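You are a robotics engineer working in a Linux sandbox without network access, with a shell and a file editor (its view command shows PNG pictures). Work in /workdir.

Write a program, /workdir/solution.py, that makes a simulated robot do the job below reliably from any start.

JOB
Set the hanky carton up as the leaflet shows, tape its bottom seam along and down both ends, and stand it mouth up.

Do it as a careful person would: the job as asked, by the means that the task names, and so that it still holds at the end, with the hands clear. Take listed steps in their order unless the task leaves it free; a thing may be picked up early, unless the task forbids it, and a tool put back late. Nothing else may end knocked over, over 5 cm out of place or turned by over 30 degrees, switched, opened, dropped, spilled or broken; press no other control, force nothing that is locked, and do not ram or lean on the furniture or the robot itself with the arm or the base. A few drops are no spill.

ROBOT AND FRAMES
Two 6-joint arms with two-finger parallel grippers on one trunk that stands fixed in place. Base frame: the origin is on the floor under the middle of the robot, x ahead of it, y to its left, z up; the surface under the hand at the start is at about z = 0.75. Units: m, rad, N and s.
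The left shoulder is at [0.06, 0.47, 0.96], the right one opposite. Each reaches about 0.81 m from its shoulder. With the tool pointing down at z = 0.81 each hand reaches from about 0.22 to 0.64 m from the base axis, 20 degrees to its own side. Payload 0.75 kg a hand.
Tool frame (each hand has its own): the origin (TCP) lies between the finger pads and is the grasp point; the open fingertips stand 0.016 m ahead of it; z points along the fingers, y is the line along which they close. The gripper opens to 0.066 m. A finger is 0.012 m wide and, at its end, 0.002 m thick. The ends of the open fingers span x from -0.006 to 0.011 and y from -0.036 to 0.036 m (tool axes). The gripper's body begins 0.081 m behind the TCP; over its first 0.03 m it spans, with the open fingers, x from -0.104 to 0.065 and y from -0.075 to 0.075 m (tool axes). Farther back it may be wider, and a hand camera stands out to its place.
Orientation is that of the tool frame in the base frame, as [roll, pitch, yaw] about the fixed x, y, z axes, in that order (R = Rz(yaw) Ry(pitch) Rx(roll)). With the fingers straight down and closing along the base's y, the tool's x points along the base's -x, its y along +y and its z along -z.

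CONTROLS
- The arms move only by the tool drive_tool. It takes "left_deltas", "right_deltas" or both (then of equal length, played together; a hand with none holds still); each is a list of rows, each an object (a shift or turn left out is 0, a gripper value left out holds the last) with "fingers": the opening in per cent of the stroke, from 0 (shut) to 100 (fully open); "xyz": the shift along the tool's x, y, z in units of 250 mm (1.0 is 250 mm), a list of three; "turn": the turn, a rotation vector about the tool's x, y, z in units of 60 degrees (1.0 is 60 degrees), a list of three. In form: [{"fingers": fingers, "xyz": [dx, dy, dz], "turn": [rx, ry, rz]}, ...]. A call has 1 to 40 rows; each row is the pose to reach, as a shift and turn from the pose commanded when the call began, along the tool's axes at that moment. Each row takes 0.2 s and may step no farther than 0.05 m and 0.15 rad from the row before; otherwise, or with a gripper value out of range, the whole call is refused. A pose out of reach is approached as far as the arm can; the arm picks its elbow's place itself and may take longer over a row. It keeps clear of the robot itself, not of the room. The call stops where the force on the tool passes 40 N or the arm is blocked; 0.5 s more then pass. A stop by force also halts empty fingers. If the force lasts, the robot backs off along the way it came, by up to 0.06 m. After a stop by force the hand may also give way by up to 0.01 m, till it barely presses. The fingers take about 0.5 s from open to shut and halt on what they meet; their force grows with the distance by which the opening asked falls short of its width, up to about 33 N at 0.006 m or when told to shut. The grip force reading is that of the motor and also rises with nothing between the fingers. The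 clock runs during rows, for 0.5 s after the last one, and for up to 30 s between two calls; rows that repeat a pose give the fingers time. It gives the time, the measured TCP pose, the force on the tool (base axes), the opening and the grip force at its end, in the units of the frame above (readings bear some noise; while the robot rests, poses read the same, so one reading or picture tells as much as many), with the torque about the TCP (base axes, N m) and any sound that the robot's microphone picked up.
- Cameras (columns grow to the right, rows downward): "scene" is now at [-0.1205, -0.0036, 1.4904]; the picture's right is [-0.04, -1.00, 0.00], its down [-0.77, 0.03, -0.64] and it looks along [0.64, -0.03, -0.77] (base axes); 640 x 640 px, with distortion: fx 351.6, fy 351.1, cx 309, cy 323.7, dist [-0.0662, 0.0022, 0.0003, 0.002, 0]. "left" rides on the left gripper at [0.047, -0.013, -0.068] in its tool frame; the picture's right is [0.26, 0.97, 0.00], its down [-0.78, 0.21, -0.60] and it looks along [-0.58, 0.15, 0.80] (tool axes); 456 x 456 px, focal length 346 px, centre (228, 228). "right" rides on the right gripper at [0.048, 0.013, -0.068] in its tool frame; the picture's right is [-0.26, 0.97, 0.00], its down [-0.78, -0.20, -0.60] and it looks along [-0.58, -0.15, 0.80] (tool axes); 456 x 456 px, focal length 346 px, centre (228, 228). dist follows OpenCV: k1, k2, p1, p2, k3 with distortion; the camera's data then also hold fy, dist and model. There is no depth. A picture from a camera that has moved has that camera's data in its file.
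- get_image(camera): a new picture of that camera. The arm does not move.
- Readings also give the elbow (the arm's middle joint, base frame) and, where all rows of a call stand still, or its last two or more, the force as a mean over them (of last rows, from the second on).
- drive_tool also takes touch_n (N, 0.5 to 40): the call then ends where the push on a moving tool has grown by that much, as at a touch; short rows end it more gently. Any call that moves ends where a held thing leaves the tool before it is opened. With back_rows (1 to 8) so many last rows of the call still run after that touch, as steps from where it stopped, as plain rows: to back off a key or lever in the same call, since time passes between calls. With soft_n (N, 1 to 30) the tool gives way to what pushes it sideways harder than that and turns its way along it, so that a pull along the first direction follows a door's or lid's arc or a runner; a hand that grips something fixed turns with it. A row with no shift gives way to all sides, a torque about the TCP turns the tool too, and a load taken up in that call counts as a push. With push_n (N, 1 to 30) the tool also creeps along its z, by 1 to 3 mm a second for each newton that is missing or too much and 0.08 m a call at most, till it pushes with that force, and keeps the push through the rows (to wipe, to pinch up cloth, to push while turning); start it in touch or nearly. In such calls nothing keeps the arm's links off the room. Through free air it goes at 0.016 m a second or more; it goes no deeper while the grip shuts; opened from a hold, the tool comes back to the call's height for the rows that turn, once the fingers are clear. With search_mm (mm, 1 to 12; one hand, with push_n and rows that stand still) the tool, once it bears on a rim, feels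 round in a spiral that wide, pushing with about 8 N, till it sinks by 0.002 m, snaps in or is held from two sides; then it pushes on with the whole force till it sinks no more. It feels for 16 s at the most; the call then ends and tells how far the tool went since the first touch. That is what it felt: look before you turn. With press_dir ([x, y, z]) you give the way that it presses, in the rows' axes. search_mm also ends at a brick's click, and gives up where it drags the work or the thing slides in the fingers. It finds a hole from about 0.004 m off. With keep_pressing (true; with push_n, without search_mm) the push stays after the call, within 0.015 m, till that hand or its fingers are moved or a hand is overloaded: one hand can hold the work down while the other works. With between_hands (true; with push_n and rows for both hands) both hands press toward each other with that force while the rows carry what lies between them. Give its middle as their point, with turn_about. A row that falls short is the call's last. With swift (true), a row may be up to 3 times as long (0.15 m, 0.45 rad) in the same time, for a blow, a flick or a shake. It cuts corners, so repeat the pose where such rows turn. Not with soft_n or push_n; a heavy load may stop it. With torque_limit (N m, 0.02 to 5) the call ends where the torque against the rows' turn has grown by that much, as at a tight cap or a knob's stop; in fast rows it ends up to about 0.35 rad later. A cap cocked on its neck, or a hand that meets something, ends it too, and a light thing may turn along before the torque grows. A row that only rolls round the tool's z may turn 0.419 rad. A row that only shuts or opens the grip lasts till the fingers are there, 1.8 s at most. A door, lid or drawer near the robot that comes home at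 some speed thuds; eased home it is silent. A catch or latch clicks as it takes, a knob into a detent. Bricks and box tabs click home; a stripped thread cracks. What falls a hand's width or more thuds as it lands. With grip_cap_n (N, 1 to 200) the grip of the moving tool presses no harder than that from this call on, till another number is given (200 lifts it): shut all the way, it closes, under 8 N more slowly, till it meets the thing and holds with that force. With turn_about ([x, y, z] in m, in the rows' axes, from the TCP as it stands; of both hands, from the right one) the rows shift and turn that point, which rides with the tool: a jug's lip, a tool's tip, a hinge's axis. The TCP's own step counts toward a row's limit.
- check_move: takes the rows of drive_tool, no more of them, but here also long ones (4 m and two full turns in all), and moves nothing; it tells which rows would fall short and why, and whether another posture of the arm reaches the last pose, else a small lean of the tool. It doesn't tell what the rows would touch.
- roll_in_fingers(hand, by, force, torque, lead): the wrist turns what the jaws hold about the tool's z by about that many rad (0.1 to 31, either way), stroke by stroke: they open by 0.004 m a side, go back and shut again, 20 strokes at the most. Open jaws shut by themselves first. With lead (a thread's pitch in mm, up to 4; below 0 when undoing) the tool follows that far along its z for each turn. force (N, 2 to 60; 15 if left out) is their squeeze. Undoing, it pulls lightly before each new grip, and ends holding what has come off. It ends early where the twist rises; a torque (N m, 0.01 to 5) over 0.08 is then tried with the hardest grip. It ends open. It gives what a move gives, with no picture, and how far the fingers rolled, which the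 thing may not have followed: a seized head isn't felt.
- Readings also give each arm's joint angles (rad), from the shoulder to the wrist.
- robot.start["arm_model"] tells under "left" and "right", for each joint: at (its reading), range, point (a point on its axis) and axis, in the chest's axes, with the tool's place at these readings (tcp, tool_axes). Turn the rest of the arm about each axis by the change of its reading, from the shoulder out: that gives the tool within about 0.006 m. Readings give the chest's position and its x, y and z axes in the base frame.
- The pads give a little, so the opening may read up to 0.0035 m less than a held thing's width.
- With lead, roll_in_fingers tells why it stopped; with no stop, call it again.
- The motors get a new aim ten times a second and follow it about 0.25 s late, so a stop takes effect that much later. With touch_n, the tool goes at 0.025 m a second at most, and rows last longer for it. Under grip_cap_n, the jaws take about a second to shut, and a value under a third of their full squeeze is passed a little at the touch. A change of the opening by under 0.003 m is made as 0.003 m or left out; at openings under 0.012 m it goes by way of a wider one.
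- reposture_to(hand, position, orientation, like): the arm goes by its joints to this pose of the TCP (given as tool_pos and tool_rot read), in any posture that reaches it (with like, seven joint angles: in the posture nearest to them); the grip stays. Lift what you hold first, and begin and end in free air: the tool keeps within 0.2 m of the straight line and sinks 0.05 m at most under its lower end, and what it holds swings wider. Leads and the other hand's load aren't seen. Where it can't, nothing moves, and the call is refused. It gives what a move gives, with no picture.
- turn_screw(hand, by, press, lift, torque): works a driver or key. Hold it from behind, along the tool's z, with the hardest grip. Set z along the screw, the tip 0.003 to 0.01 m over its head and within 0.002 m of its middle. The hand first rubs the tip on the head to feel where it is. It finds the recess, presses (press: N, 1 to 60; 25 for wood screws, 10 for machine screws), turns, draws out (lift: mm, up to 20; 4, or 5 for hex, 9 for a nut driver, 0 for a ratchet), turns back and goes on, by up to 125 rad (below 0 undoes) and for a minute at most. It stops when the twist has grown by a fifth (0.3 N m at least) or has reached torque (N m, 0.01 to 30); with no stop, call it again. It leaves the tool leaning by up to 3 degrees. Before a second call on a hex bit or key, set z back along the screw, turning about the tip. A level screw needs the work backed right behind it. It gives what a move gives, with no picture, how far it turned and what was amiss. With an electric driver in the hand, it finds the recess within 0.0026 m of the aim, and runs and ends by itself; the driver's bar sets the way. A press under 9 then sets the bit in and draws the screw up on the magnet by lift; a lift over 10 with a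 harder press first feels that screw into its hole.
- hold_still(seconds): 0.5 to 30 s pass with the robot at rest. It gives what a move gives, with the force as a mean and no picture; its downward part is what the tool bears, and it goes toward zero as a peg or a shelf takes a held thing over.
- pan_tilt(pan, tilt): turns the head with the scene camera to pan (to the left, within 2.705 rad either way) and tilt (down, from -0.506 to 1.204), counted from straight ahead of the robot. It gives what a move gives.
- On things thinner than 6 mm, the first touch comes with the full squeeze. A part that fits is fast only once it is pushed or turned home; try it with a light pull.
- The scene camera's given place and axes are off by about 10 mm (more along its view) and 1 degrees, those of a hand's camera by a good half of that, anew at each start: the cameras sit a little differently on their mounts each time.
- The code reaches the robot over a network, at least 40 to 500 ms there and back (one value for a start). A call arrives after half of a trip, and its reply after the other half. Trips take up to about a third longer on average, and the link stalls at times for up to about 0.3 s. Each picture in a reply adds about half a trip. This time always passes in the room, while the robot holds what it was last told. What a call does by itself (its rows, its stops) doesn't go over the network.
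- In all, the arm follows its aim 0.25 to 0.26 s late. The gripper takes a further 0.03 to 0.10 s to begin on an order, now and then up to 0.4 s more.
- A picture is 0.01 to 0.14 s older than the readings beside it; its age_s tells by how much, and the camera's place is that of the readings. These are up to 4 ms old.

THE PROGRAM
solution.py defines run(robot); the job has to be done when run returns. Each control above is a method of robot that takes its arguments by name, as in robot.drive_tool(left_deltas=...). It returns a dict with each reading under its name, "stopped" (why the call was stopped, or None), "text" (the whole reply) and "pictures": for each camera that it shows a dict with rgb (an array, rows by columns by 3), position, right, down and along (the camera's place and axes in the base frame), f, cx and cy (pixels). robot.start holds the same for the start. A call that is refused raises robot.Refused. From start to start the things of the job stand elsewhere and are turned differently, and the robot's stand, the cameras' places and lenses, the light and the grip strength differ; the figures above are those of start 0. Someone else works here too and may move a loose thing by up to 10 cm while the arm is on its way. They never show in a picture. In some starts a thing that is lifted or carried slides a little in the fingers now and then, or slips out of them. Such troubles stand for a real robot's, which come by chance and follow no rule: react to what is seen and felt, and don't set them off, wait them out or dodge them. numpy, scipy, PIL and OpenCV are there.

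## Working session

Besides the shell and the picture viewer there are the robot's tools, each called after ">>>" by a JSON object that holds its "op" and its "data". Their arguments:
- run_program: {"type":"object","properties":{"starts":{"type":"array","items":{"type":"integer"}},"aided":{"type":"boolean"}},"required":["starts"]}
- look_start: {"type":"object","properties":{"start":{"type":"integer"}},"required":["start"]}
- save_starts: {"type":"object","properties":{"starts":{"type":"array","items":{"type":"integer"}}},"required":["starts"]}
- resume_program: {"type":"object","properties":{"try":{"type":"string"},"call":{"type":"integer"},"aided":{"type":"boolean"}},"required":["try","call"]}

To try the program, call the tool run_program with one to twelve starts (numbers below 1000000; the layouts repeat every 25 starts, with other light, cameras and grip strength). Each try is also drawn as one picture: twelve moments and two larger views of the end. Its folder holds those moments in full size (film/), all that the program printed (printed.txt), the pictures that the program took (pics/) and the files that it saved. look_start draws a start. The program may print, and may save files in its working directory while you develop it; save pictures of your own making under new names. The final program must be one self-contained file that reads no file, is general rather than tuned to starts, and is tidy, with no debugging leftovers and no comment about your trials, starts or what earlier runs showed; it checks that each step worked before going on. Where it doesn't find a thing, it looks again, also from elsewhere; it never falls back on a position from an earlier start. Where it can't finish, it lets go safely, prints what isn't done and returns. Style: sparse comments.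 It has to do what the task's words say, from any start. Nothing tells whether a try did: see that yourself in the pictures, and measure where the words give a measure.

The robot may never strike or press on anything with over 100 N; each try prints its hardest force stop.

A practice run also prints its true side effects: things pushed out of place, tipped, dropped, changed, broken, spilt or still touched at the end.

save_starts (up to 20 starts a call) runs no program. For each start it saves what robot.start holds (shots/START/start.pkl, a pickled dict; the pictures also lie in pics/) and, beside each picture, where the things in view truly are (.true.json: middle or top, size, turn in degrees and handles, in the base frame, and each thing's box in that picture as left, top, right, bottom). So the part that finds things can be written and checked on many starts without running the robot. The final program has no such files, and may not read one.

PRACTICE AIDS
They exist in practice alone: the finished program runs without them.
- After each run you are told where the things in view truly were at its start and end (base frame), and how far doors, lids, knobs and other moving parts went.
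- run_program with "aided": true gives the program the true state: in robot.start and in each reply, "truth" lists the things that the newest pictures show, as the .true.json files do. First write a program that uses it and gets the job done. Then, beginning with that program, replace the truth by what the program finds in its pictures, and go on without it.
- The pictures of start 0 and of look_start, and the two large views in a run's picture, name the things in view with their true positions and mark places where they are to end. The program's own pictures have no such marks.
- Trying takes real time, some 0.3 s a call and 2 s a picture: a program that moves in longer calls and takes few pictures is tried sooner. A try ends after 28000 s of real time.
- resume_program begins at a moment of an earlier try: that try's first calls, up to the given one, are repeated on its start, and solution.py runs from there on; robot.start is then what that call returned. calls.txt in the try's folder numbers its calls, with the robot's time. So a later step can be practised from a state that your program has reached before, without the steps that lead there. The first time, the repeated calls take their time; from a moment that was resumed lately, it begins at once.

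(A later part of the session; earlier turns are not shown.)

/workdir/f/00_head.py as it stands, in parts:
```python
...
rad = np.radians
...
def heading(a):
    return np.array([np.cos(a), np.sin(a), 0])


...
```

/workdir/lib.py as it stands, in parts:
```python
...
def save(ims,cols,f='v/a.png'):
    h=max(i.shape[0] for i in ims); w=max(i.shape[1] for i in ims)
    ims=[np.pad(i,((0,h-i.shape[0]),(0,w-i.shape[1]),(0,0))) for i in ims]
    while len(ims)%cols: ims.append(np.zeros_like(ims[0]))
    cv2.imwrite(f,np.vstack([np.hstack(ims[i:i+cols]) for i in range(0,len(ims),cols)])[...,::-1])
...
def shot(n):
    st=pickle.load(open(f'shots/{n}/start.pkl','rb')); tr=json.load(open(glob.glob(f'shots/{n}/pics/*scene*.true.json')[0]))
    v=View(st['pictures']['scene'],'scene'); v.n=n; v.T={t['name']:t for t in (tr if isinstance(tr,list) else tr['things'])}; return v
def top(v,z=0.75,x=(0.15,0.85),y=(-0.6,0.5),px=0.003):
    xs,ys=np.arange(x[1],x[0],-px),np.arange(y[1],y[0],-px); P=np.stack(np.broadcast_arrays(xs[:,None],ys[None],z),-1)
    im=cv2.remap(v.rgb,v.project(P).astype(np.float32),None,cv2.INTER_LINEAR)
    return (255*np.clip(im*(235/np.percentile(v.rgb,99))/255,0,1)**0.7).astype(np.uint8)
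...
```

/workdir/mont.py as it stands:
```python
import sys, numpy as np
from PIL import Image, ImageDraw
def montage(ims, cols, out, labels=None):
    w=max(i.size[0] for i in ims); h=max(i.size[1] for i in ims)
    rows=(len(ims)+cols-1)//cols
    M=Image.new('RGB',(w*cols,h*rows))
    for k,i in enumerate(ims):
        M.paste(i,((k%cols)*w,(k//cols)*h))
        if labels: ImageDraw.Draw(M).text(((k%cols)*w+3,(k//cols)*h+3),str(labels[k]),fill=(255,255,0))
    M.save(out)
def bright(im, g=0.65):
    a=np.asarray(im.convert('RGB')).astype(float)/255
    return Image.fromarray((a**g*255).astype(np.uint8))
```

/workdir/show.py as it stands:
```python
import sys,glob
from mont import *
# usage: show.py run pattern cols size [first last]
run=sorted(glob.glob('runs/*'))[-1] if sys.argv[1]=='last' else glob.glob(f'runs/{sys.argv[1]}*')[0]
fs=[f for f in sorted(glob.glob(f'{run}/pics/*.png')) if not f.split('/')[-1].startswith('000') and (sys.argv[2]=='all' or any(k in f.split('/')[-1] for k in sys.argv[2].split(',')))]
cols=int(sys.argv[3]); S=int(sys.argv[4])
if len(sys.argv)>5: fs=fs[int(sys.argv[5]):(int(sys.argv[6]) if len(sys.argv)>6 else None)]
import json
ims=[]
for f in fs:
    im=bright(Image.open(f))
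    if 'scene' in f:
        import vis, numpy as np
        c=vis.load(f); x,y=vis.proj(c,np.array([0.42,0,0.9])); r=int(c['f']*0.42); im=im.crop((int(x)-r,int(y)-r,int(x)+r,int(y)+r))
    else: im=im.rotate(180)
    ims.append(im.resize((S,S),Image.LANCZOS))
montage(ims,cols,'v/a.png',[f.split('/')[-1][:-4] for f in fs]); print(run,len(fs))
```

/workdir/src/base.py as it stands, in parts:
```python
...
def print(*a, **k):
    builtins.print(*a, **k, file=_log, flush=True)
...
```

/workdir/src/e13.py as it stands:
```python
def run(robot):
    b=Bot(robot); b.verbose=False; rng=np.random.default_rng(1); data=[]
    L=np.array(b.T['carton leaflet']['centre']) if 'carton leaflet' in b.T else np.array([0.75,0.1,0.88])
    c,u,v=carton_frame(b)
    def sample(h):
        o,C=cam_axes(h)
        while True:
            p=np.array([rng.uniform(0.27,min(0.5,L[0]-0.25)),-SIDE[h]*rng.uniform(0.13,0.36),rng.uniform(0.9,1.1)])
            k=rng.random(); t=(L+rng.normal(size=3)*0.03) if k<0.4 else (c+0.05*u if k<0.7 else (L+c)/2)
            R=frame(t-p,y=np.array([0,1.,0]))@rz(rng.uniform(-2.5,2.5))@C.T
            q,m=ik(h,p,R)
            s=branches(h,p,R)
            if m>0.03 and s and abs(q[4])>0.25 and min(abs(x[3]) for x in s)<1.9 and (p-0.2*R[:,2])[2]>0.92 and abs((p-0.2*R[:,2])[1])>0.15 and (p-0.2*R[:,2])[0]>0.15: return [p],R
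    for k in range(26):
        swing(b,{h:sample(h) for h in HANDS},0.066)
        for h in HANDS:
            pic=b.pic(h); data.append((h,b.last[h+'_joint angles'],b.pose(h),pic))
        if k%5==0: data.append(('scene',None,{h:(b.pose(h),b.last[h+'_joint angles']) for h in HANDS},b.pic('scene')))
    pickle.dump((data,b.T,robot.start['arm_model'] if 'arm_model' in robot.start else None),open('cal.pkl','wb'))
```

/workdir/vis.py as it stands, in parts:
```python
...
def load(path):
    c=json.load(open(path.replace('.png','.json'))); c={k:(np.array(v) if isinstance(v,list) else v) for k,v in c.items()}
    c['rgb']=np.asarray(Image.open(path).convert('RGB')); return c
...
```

>>> {"op": "resume_program", "data": {"try": "041_start6", "call": 175, "aided": true}}

```text
start 6: the program ran to its end; ended at 330 s after 36 calls; force stops 0; side effects: none; picture: runs/046_start6/film.png
truly, at the start (base frame, m): hanky carton middle [0.466, 0.077, 0.751], turned -97.0 degrees; hanky carton left bottom flap middle [0.384, 0.123, 0.757], turned to 0.0 degrees (shut 90.0, open 0.0); hanky carton back bottom flap middle [0.359, -0.05, 0.76], turned to 0.0 degrees (shut 90.0, open 0.0); hanky carton front bottom flap middle [0.377, 0.089, 0.751], turned to 0.0 degrees (shut 90.0, open 0.0); hanky carton left wall middle [0.471, 0.112, 0.757], turned to 2.0 degrees (shut 90.0, open 0.0); hanky carton back wall middle [0.449, -0.062, 0.76], turned to 178.0 degrees (shut 90.0, open 0.0); hanky carton left top flap middle [0.557, 0.101, 0.757], turned to 0.0 degrees (shut 90.0, open 0.0); hanky carton back top flap middle [0.538, -0.073, 0.76], turned to 0.0 degrees (shut 90.0, open 0.0); blue tape gun middle [0.466, -0.352, 0.779], turned 8.0 degrees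; marker pen middle [0.605, 0.375, 0.759], turned 7.0 degrees; new tape roll middle [0.605, 0.465, 0.774], turned -90.0 degrees
truly, at the end (base frame, m): hanky carton middle [0.491, -0.016, 0.806], turned -103.0 degrees; hanky carton left top flap middle [0.446, 0.105, 0.893], turned to -0.0 degrees (shut 90.0, open 0.0); hanky carton right top flap middle [0.396, -0.102, 0.893], turned to 0.1 degrees (shut 90.0, open 0.0); blue tape gun middle [0.482, -0.393, 0.779], turned 10.0 degrees; hanky carton left wall middle [0.446, 0.105, 0.806], turned to 90.6 degrees (shut 90.0, open 0.0); hanky carton right wall middle [0.396, -0.103, 0.806], turned to 90.6 degrees (shut 90.0, open 0.0); marker pen middle [0.605, 0.375, 0.759], turned 7.0 degrees; new tape roll middle [0.605, 0.465, 0.774], turned -90.0 degrees; hanky carton front top flap middle [0.49, -0.016, 0.897], turned to 0.7 degrees (shut 90.0, open 0.0); hanky carton back top flap middle [0.351, 0.019, 0.897], turned to -0.8 degrees (shut 90.0, open 0.0)
truly, parts that move: hanky carton left bottom flap turns from 90 (shut) to 0 (open) degrees: 0 at the start, 0 to 90 on the way, 89.9 at the end; hanky carton back bottom flap turns from 90 (shut) to 0 (open) degrees: 0 at the start, 0 to 90.3 on the way, 90.1 at the end; hanky carton front bottom flap turns from 90 (shut) to 0 (open) degrees: 0 at the start, 0 to 90.3 on the way, 90.3 at the end; hanky carton left wall turns from 90 (shut) to 0 (open) degrees: 2 at the start, 2 to 90.7 on the way, 90.6 at the end; hanky carton back wall turns from 90 (shut) to 0 (open) degrees: 178 at the start, 89.3 to 178 on the way, 89.4 at the end; hanky carton left top flap turns from 90 (shut) to 0 (open) degrees: 0 at the start, 0 to 0 on the way, -0 at the end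; hanky carton back top flap turns from 90 (shut) to 0 (open) degrees: 0 at the start, -1.1 to 0 on the way, -0.8 at the end; hanky carton right wall turns from 90 (shut) to 0 (open) degrees: 90.7 at the start, 90.6 to 90.7 on the way, 90.6 at the end
```

```bash
cd /workdir && ./L | sed 's/W=.*rB=9.//' | cut -c1-190; python3 show.py last all 7 228 1
```

```text
/workdir/runs/046_start6
176 293s sw l[400 131 871] e[0 -0 2] F[-2 0 1] w66 r[448 -210 871] e[1 2 2] F[-3 1 1] w66  [372 -91 875] -48/90
179 295s m l[408 83 869] e[2 -0 0] F[-3 2 1] r[442 -164 869] e[1 1 0] F[-1 -0 0]  [371 -87 875] -48/90
    span 221 box-mid [-2 -1 13] yaw -82.0
181 296s m l[404 70 870] e[-4 -2 0] F[-5 7 1] r[448 -161 870] e[9 -8 1] F[-0 -5 2]  [370 -89 875] -51/90
    span 207 box-mid [-2 -1 12] yaw -79.0
183 298s m l[406 68 870] e[-2 -4 0] F[-8 11 3] r[447 -164 871] e[8 -11 1] F[5 -8 -1]  [369 -91 876] -52/90
    span 208 box-mid [-2 -1 13] yaw -80.0
185 299s m l[405 67 886] e[-3 -4 -3] F[-5 9 -4] r[443 -166 889] e[4 -13 -1] F[5 -8 -3]  [366 -91 893] -53/90
    span 208 box-mid [-2 -1 13] yaw -81.0
187 301s m l[412 107 929] e[-3 -5 2] F[0 4 -3] r[455 -124 927] e[10 -11 -0] F[4 -7 -3]  [377 -52 934] -51/90
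    span 207 box-mid [-2 -1 13] yaw -79.0
189 303s m l[411 109 925] e[0 -3 -0] F[-1 5 -2] r[450 -124 932] e[7 -11 7] F[8 -6 -0]  [377 -50 905] -55/65
    span 207 box-mid [-2 -9 12] yaw -80.0
191 305s m l[412 114 917] e[1 0 -5] F[-3 8 -2] r[444 -123 926] e[1 -8 4] F[0 -9 4]  [391 -44 873] -66/41
    span 207 box-mid [-2 -15 7] yaw -82.0
193 307s m l[420 118 919] e[6 4 -1] F[-5 10 -2] r[446 -122 922] e[-0 -7 2] F[-1 -10 5]  [425 -35 855] -83/28
    span 209 box-mid [-1 -18 -2] yaw -84.0
195 309s m l[424 121 921] e[7 7 -1] F[-3 10 -3] r[449 -121 920] e[-0 -8 -2] F[-4 -11 3]  [460 -28 857] -98/44
    span 213 box-mid [-2 -15 -11] yaw -85.0
197 311s m l[425 125 928] e[7 11 2] F[2 10 -5] r[449 -118 923] e[0 -6 -3] F[4 -7 -1]  [488 -21 876] -106/69
    span 215 box-mid [-1 -8 -18] yaw -85.0
199 313s m l[419 123 930] e[4 11 3] F[5 8 -1] r[444 -121 921] e[-2 -8 -6] F[4 -8 -2]  [499 -21 906] -109/95
    span 217 box-mid [-1 1 -18] yaw -84.0
201 315s m l[423 123 845] e[9 10 2] F[-1 12 1] r[448 -119 842] e[2 -7 -2] F[-4 -12 0]  [504 -20 825] -109/96
    span 215 box-mid [-2 2 -18] yaw -85.0
203 317s m l[427 124 833] e[12 11 9] F[-4 16 9] r[450 -118 830] e[4 -6 6] F[-6 -18 10]  [504 -19 806] -110/90
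    span 214 box-mid [-3 -1 -18] yaw -85.0
205 318s m l[417 126 820] e[2 13 -4] F[2 6 2] r[450 -119 822] e[4 -7 -3] F[-1 -5 2]  [500 -14 806] -105/90
    span 219 box-mid [-3 -2 -8] yaw -82.0
207 320s m l[402 177 835] e[-3 -5 2] F[3 -2 -4] r[453 -177 834] e[-2 5 0] F[4 3 -3]  [491 -16 806] -103/90
    span 329 box-mid [-2 -6 -21] yaw -82.0
209 321s m l[401 201 981] e[-1 -0 4] F[-1 -1 -3] r[459 -201 979] e[1 1 2] F[-1 1 -3]  [491 -16 806] -103/90
    span 378 box-mid [-2 -8 -167] yaw -82.0
210 330s sw l[433 356 1127] e[-1 2 -1] F[-4 1 -4] w66 r[433 -355 1128] e[-1 -1 -1] F[-3 -0 -2] w66  [491 -16 806] -103/90
runs/046_start6 16
```

View /workdir/v/a.png

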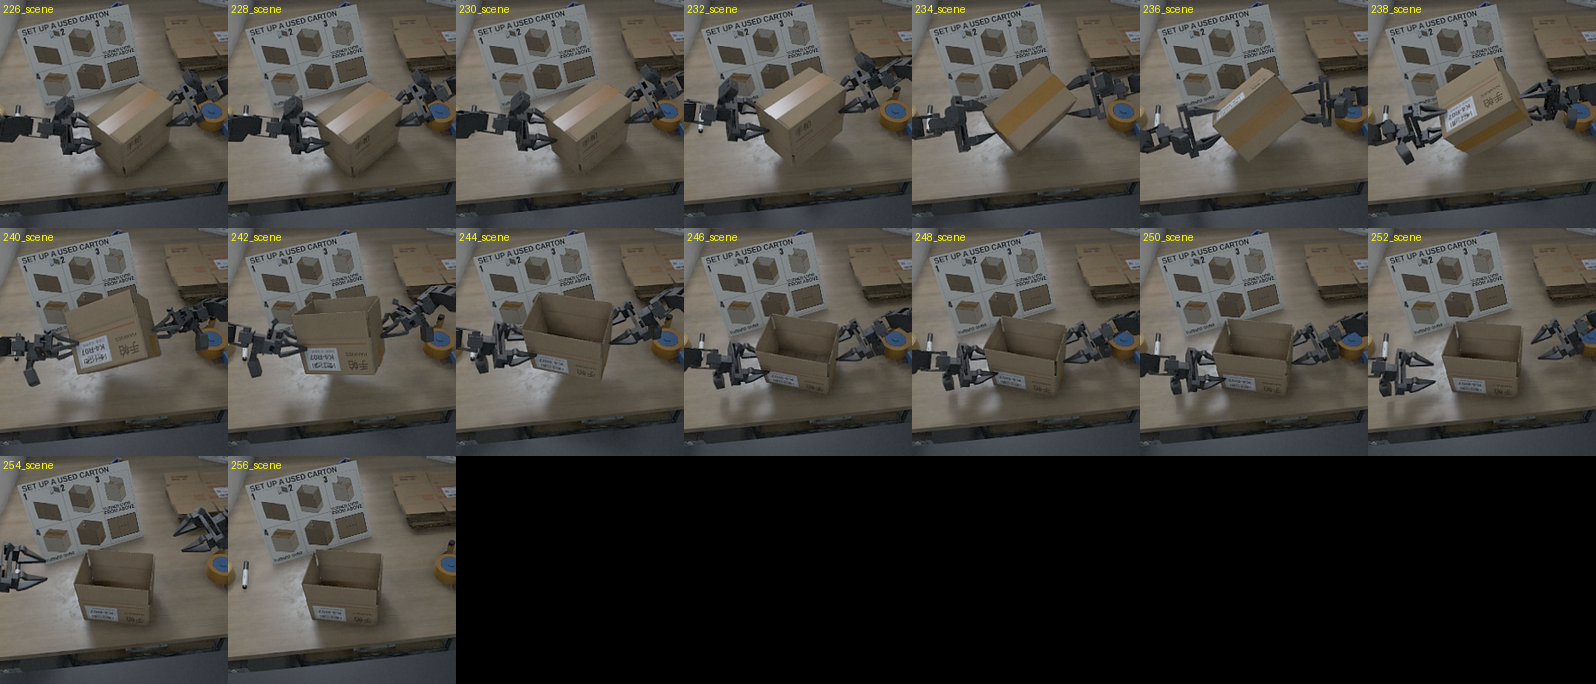

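```bash
cd /workdir && python3 - <<'EOF'
from lib import *
ims=[]
for n in range(25):
    v=shot(n); T=v.T; t=T['hanky carton']; u=heading(rad(t['yaw'])); c=np.array(t['centre'])+0.07*u; gun=T.get('blue tape gun'); lf=T.get('carton leaflet')
    print(n,c[:2].round(2),round(t['yaw']),'gun',gun and (np.round(gun['centre'][:2],2),round(gun['yaw'])),'leaf',lf and (np.round(lf['centre'][:2],2),round(lf['yaw'])),'pen',np.round(T['marker pen']['centre'][:2],2) if 'marker pen' in T else None,'roll',np.round(T['new tape roll']['centre'][:2],2) if 'new tape roll' in T else None)
    im=top(v,x=(0.15,0.9),y=(-0.65,0.55),px=0.00375); cv2.putText(im,str(n),(3,14),0,0.5,(255,255,0),1)
    P=lambda x,y:(int((0.55-y)/0.00375),int((0.9-x)/0.00375))
    cv2.circle(im,P(0.44,0),2,(255,0,0),-1)
    ims.append(im)
save(ims,5)
EOF
```

```text
0 [ 0.5  -0.02] -83 gun (array([ 0.46, -0.28]), 10) leaf None pen [0.6  0.42] roll None
1 [ 0.42 -0.21] -69 gun (array([ 0.46, -0.52]), -22) leaf (array([ 0.73, -0.08]), -93) pen [0.56 0.22] roll [0.56 0.32]Traceback (most recent call last):
  File "<stdin>", line 4, in <module>
KeyError: 'hanky carton'
```

View /workdir/v/a.png

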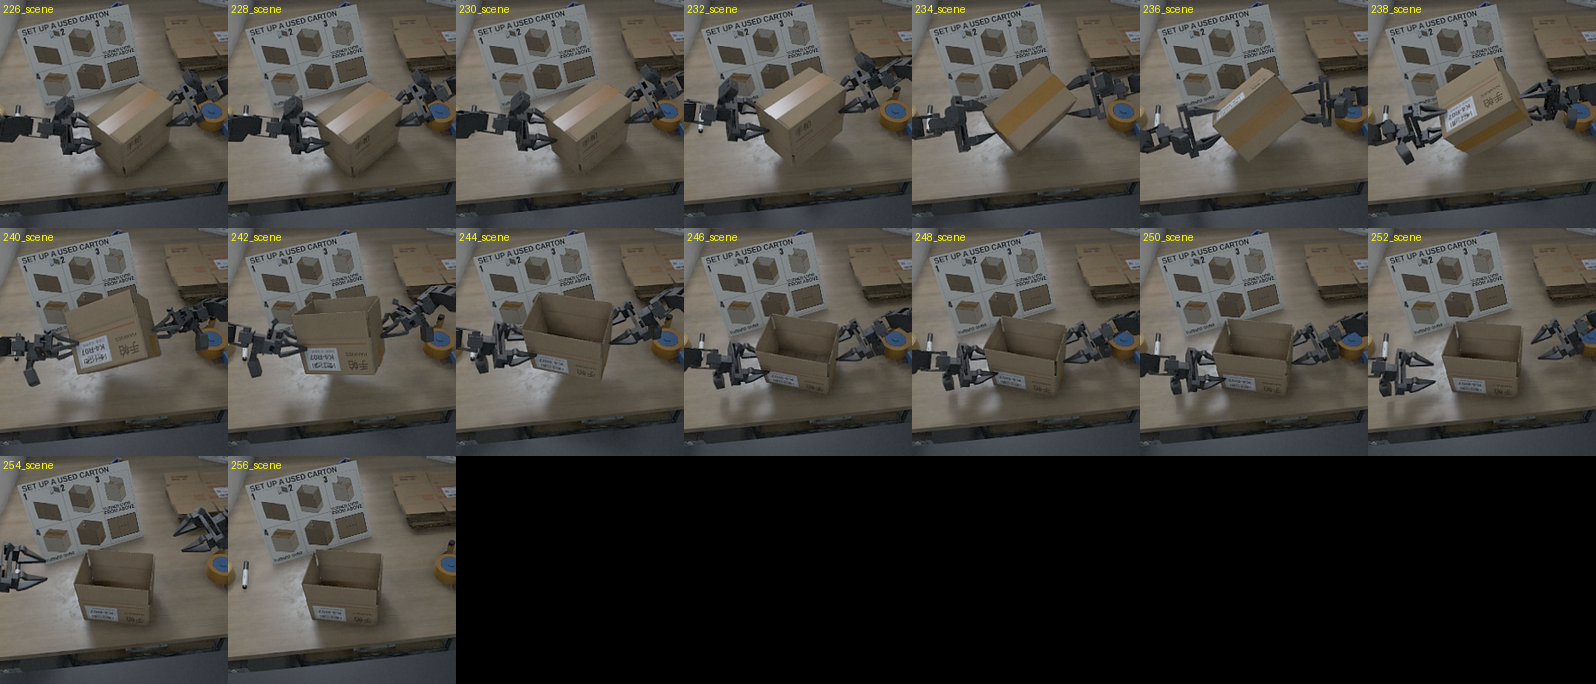

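```bash
cd /workdir && cat >> lib.py <<'EOF'
def truth(n):
    T={}
    for f in glob.glob(f'/workdir/shots/{n}/pics/*.true.json'):
        tr=json.load(open(f)); T.update({t['name']:t for t in (tr if isinstance(tr,list) else tr['things'])})
    return T
def flat_truth(T):
    if 'hanky carton' in T:
        t=T['hanky carton']; u=heading(rad(t['yaw'])); return np.array(t['centre'])+0.07*u,t['yaw']
    t=T['hanky carton back wall']; u=heading(rad(t['yaw'])); return np.array(t['centre'])-0.07*u,t['yaw']
EOF
python3 - <<'EOF'
from lib import *
ims=[]
for n in range(25):
    v=shot(n); T=truth(n); gun=T.get('blue tape gun'); lf=T.get('carton leaflet')
    try: c,yaw=flat_truth(T)
    except KeyError: c,yaw=np.zeros(3),0; print([k for k in T if 'hanky' in k])
    f=lambda t:t and (*np.round(t['centre'][:2],2).tolist(),round(t['yaw']))
    print(n,c[:2].round(2),round(yaw),'gun',f(gun),'leaf',f(lf),'pen',f(T.get('marker pen')),'roll',f(T.get('new tape roll')))
    im=top(v,x=(0.15,0.9),y=(-0.65,0.55),px=0.00375); cv2.putText(im,str(n),(3,14),0,0.5,(255,255,0),1)
    P=lambda x,y:(int((0.55-y)/0.00375),int((0.9-x)/0.00375))
    cv2.circle(im,P(0.44,0),2,(255,0,0),-1)
    ims.append(im)
save(ims,5)
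EOF
```

```text
0 [ 0.5  -0.02] -83 gun (0.46, -0.28, 10) leaf None pen (0.6, 0.42, 7) roll None
1 [ 0.42 -0.21] -69 gun (0.46, -0.52, -22) leaf (0.73, -0.08, -93) pen (0.56, 0.22, 7) roll (0.56, 0.32, -90)
['hanky carton back top flap', 'hanky carton back bottom flap', 'hanky carton back wall', 'hanky carton right wall', 'hanky carton front bottom flap', 'hanky carton left bottom flap', 'hanky carton front top flap', 'hanky carton left top flap', 'hanky carton left wall']
2 [0. 0.] 0 gun (0.46, -0.43, -1) leaf None pen (0.56, 0.28, 7) roll (0.56, 0.36, -90)
3 [ 0.44 -0.19] -63 gun (0.48, -0.47, -22) leaf (0.72, -0.04, -73) pen (0.6, 0.28, 7) roll None
4 [0.41 0.07] -98 gun (0.44, -0.28, 0) leaf (0.73, 0.04, -90) pen (0.56, 0.42, 7) roll (0.56, 0.52, -90)
5 [ 0.51 -0.11] -97 gun (0.52, -0.42, 6) leaf None pen (0.66, 0.32, 7) roll (0.66, 0.42, -90)
6 [0.46 0.01] -97 gun (0.47, -0.35, 8) leaf None pen (0.6, 0.38, 7) roll (0.6, 0.46, -90)
['hanky carton left bottom flap', 'hanky carton front bottom flap', 'hanky carton back bottom flap', 'hanky carton left wall', 'hanky carton back wall', 'hanky carton left top flap', 'hanky carton front top flap', 'hanky carton back top flap']
7 [0. 0.] 0 gun (0.38, -0.26, -14) leaf (0.68, 0.1, -91) pen (0.5, 0.38, 7) roll None
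8 [ 0.41 -0.  ] -113 gun (0.46, -0.36, 7) leaf None pen (0.56, 0.38, 7) roll (0.56, 0.46, -90)
['hanky carton left top flap', 'hanky carton left wall', 'hanky carton front top flap', 'hanky carton back bottom flap', 'hanky carton left bottom flap', 'hanky carton front bottom flap', 'hanky carton back wall', 'hanky carton back top flap']
9 [0. 0.] 0 gun (0.45, -0.32, 12) leaf (0.72, 0.07, -89) pen (0.6, 0.38, 7) roll (0.6, 0.46, -90)
10 [ 0.39 -0.14] -81 gun (0.41, -0.46, -8) leaf (0.71, -0.07, -81) pen (0.56, 0.28, 7) roll (0.56, 0.36, -90)
['hanky carton back bottom flap', 'hanky carton back wall', 'hanky carton front bottom flap', 'hanky carton left bottom flap', 'hanky carton left wall', 'hanky carton back top flap', 'hanky carton front top flap', 'hanky carton left top flap']
11 [0. 0.] 0 gun (0.41, -0.29, -13) leaf None pen None roll None
12 [ 0.44 -0.06] -86 gun (0.49, -0.34, 0) leaf None pen None roll None
13 [ 0.46 -0.15] -65 gun (0.52, -0.51, -12) leaf None pen None roll None
14 [0.5  0.02] -91 gun (0.54, -0.22, 4) leaf None pen (0.66, 0.42, 7) roll (0.66, 0.52, -90)
15 [0.48 0.  ] -2 gun (0.47, -0.31, 12) leaf None pen None roll None
16 [ 0.41 -0.14] -104 gun (0.44, -0.48, 0) leaf (0.73, -0.16, -90) pen (0.56, 0.22, 7) roll None
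17 [0.47 0.  ] 78 gun (0.54, -0.45, -18) leaf None pen None roll None
18 [ 0.48 -0.17] -87 gun (0.54, -0.44, -14) leaf None pen None roll None
19 [ 0.43 -0.14] -74 gun (0.51, -0.53, 15) leaf (0.76, -0.07, -100) pen None roll None
20 [ 0.42 -0.11] -118 gun (0.47, -0.43, -29) leaf None pen (0.6, 0.32, 7) roll None
21 [ 0.4  -0.11] -98 gun (0.44, -0.45, -4) leaf (0.7, -0.06, -79) pen (0.56, 0.28, 7) roll (0.56, 0.36, -90)
22 [0.4  0.02] -140 gun (0.45, -0.34, 17) leaf None pen (0.56, 0.38, 7) roll (0.56, 0.46, -90)
23 [ 0.4  -0.09] -79 gun None leaf None pen None roll None
24 [ 0.38 -0.14] -72 gun (0.42, -0.41, -9) leaf (0.71, -0.0, -85) pen (0.56, 0.32, 7) roll None
```

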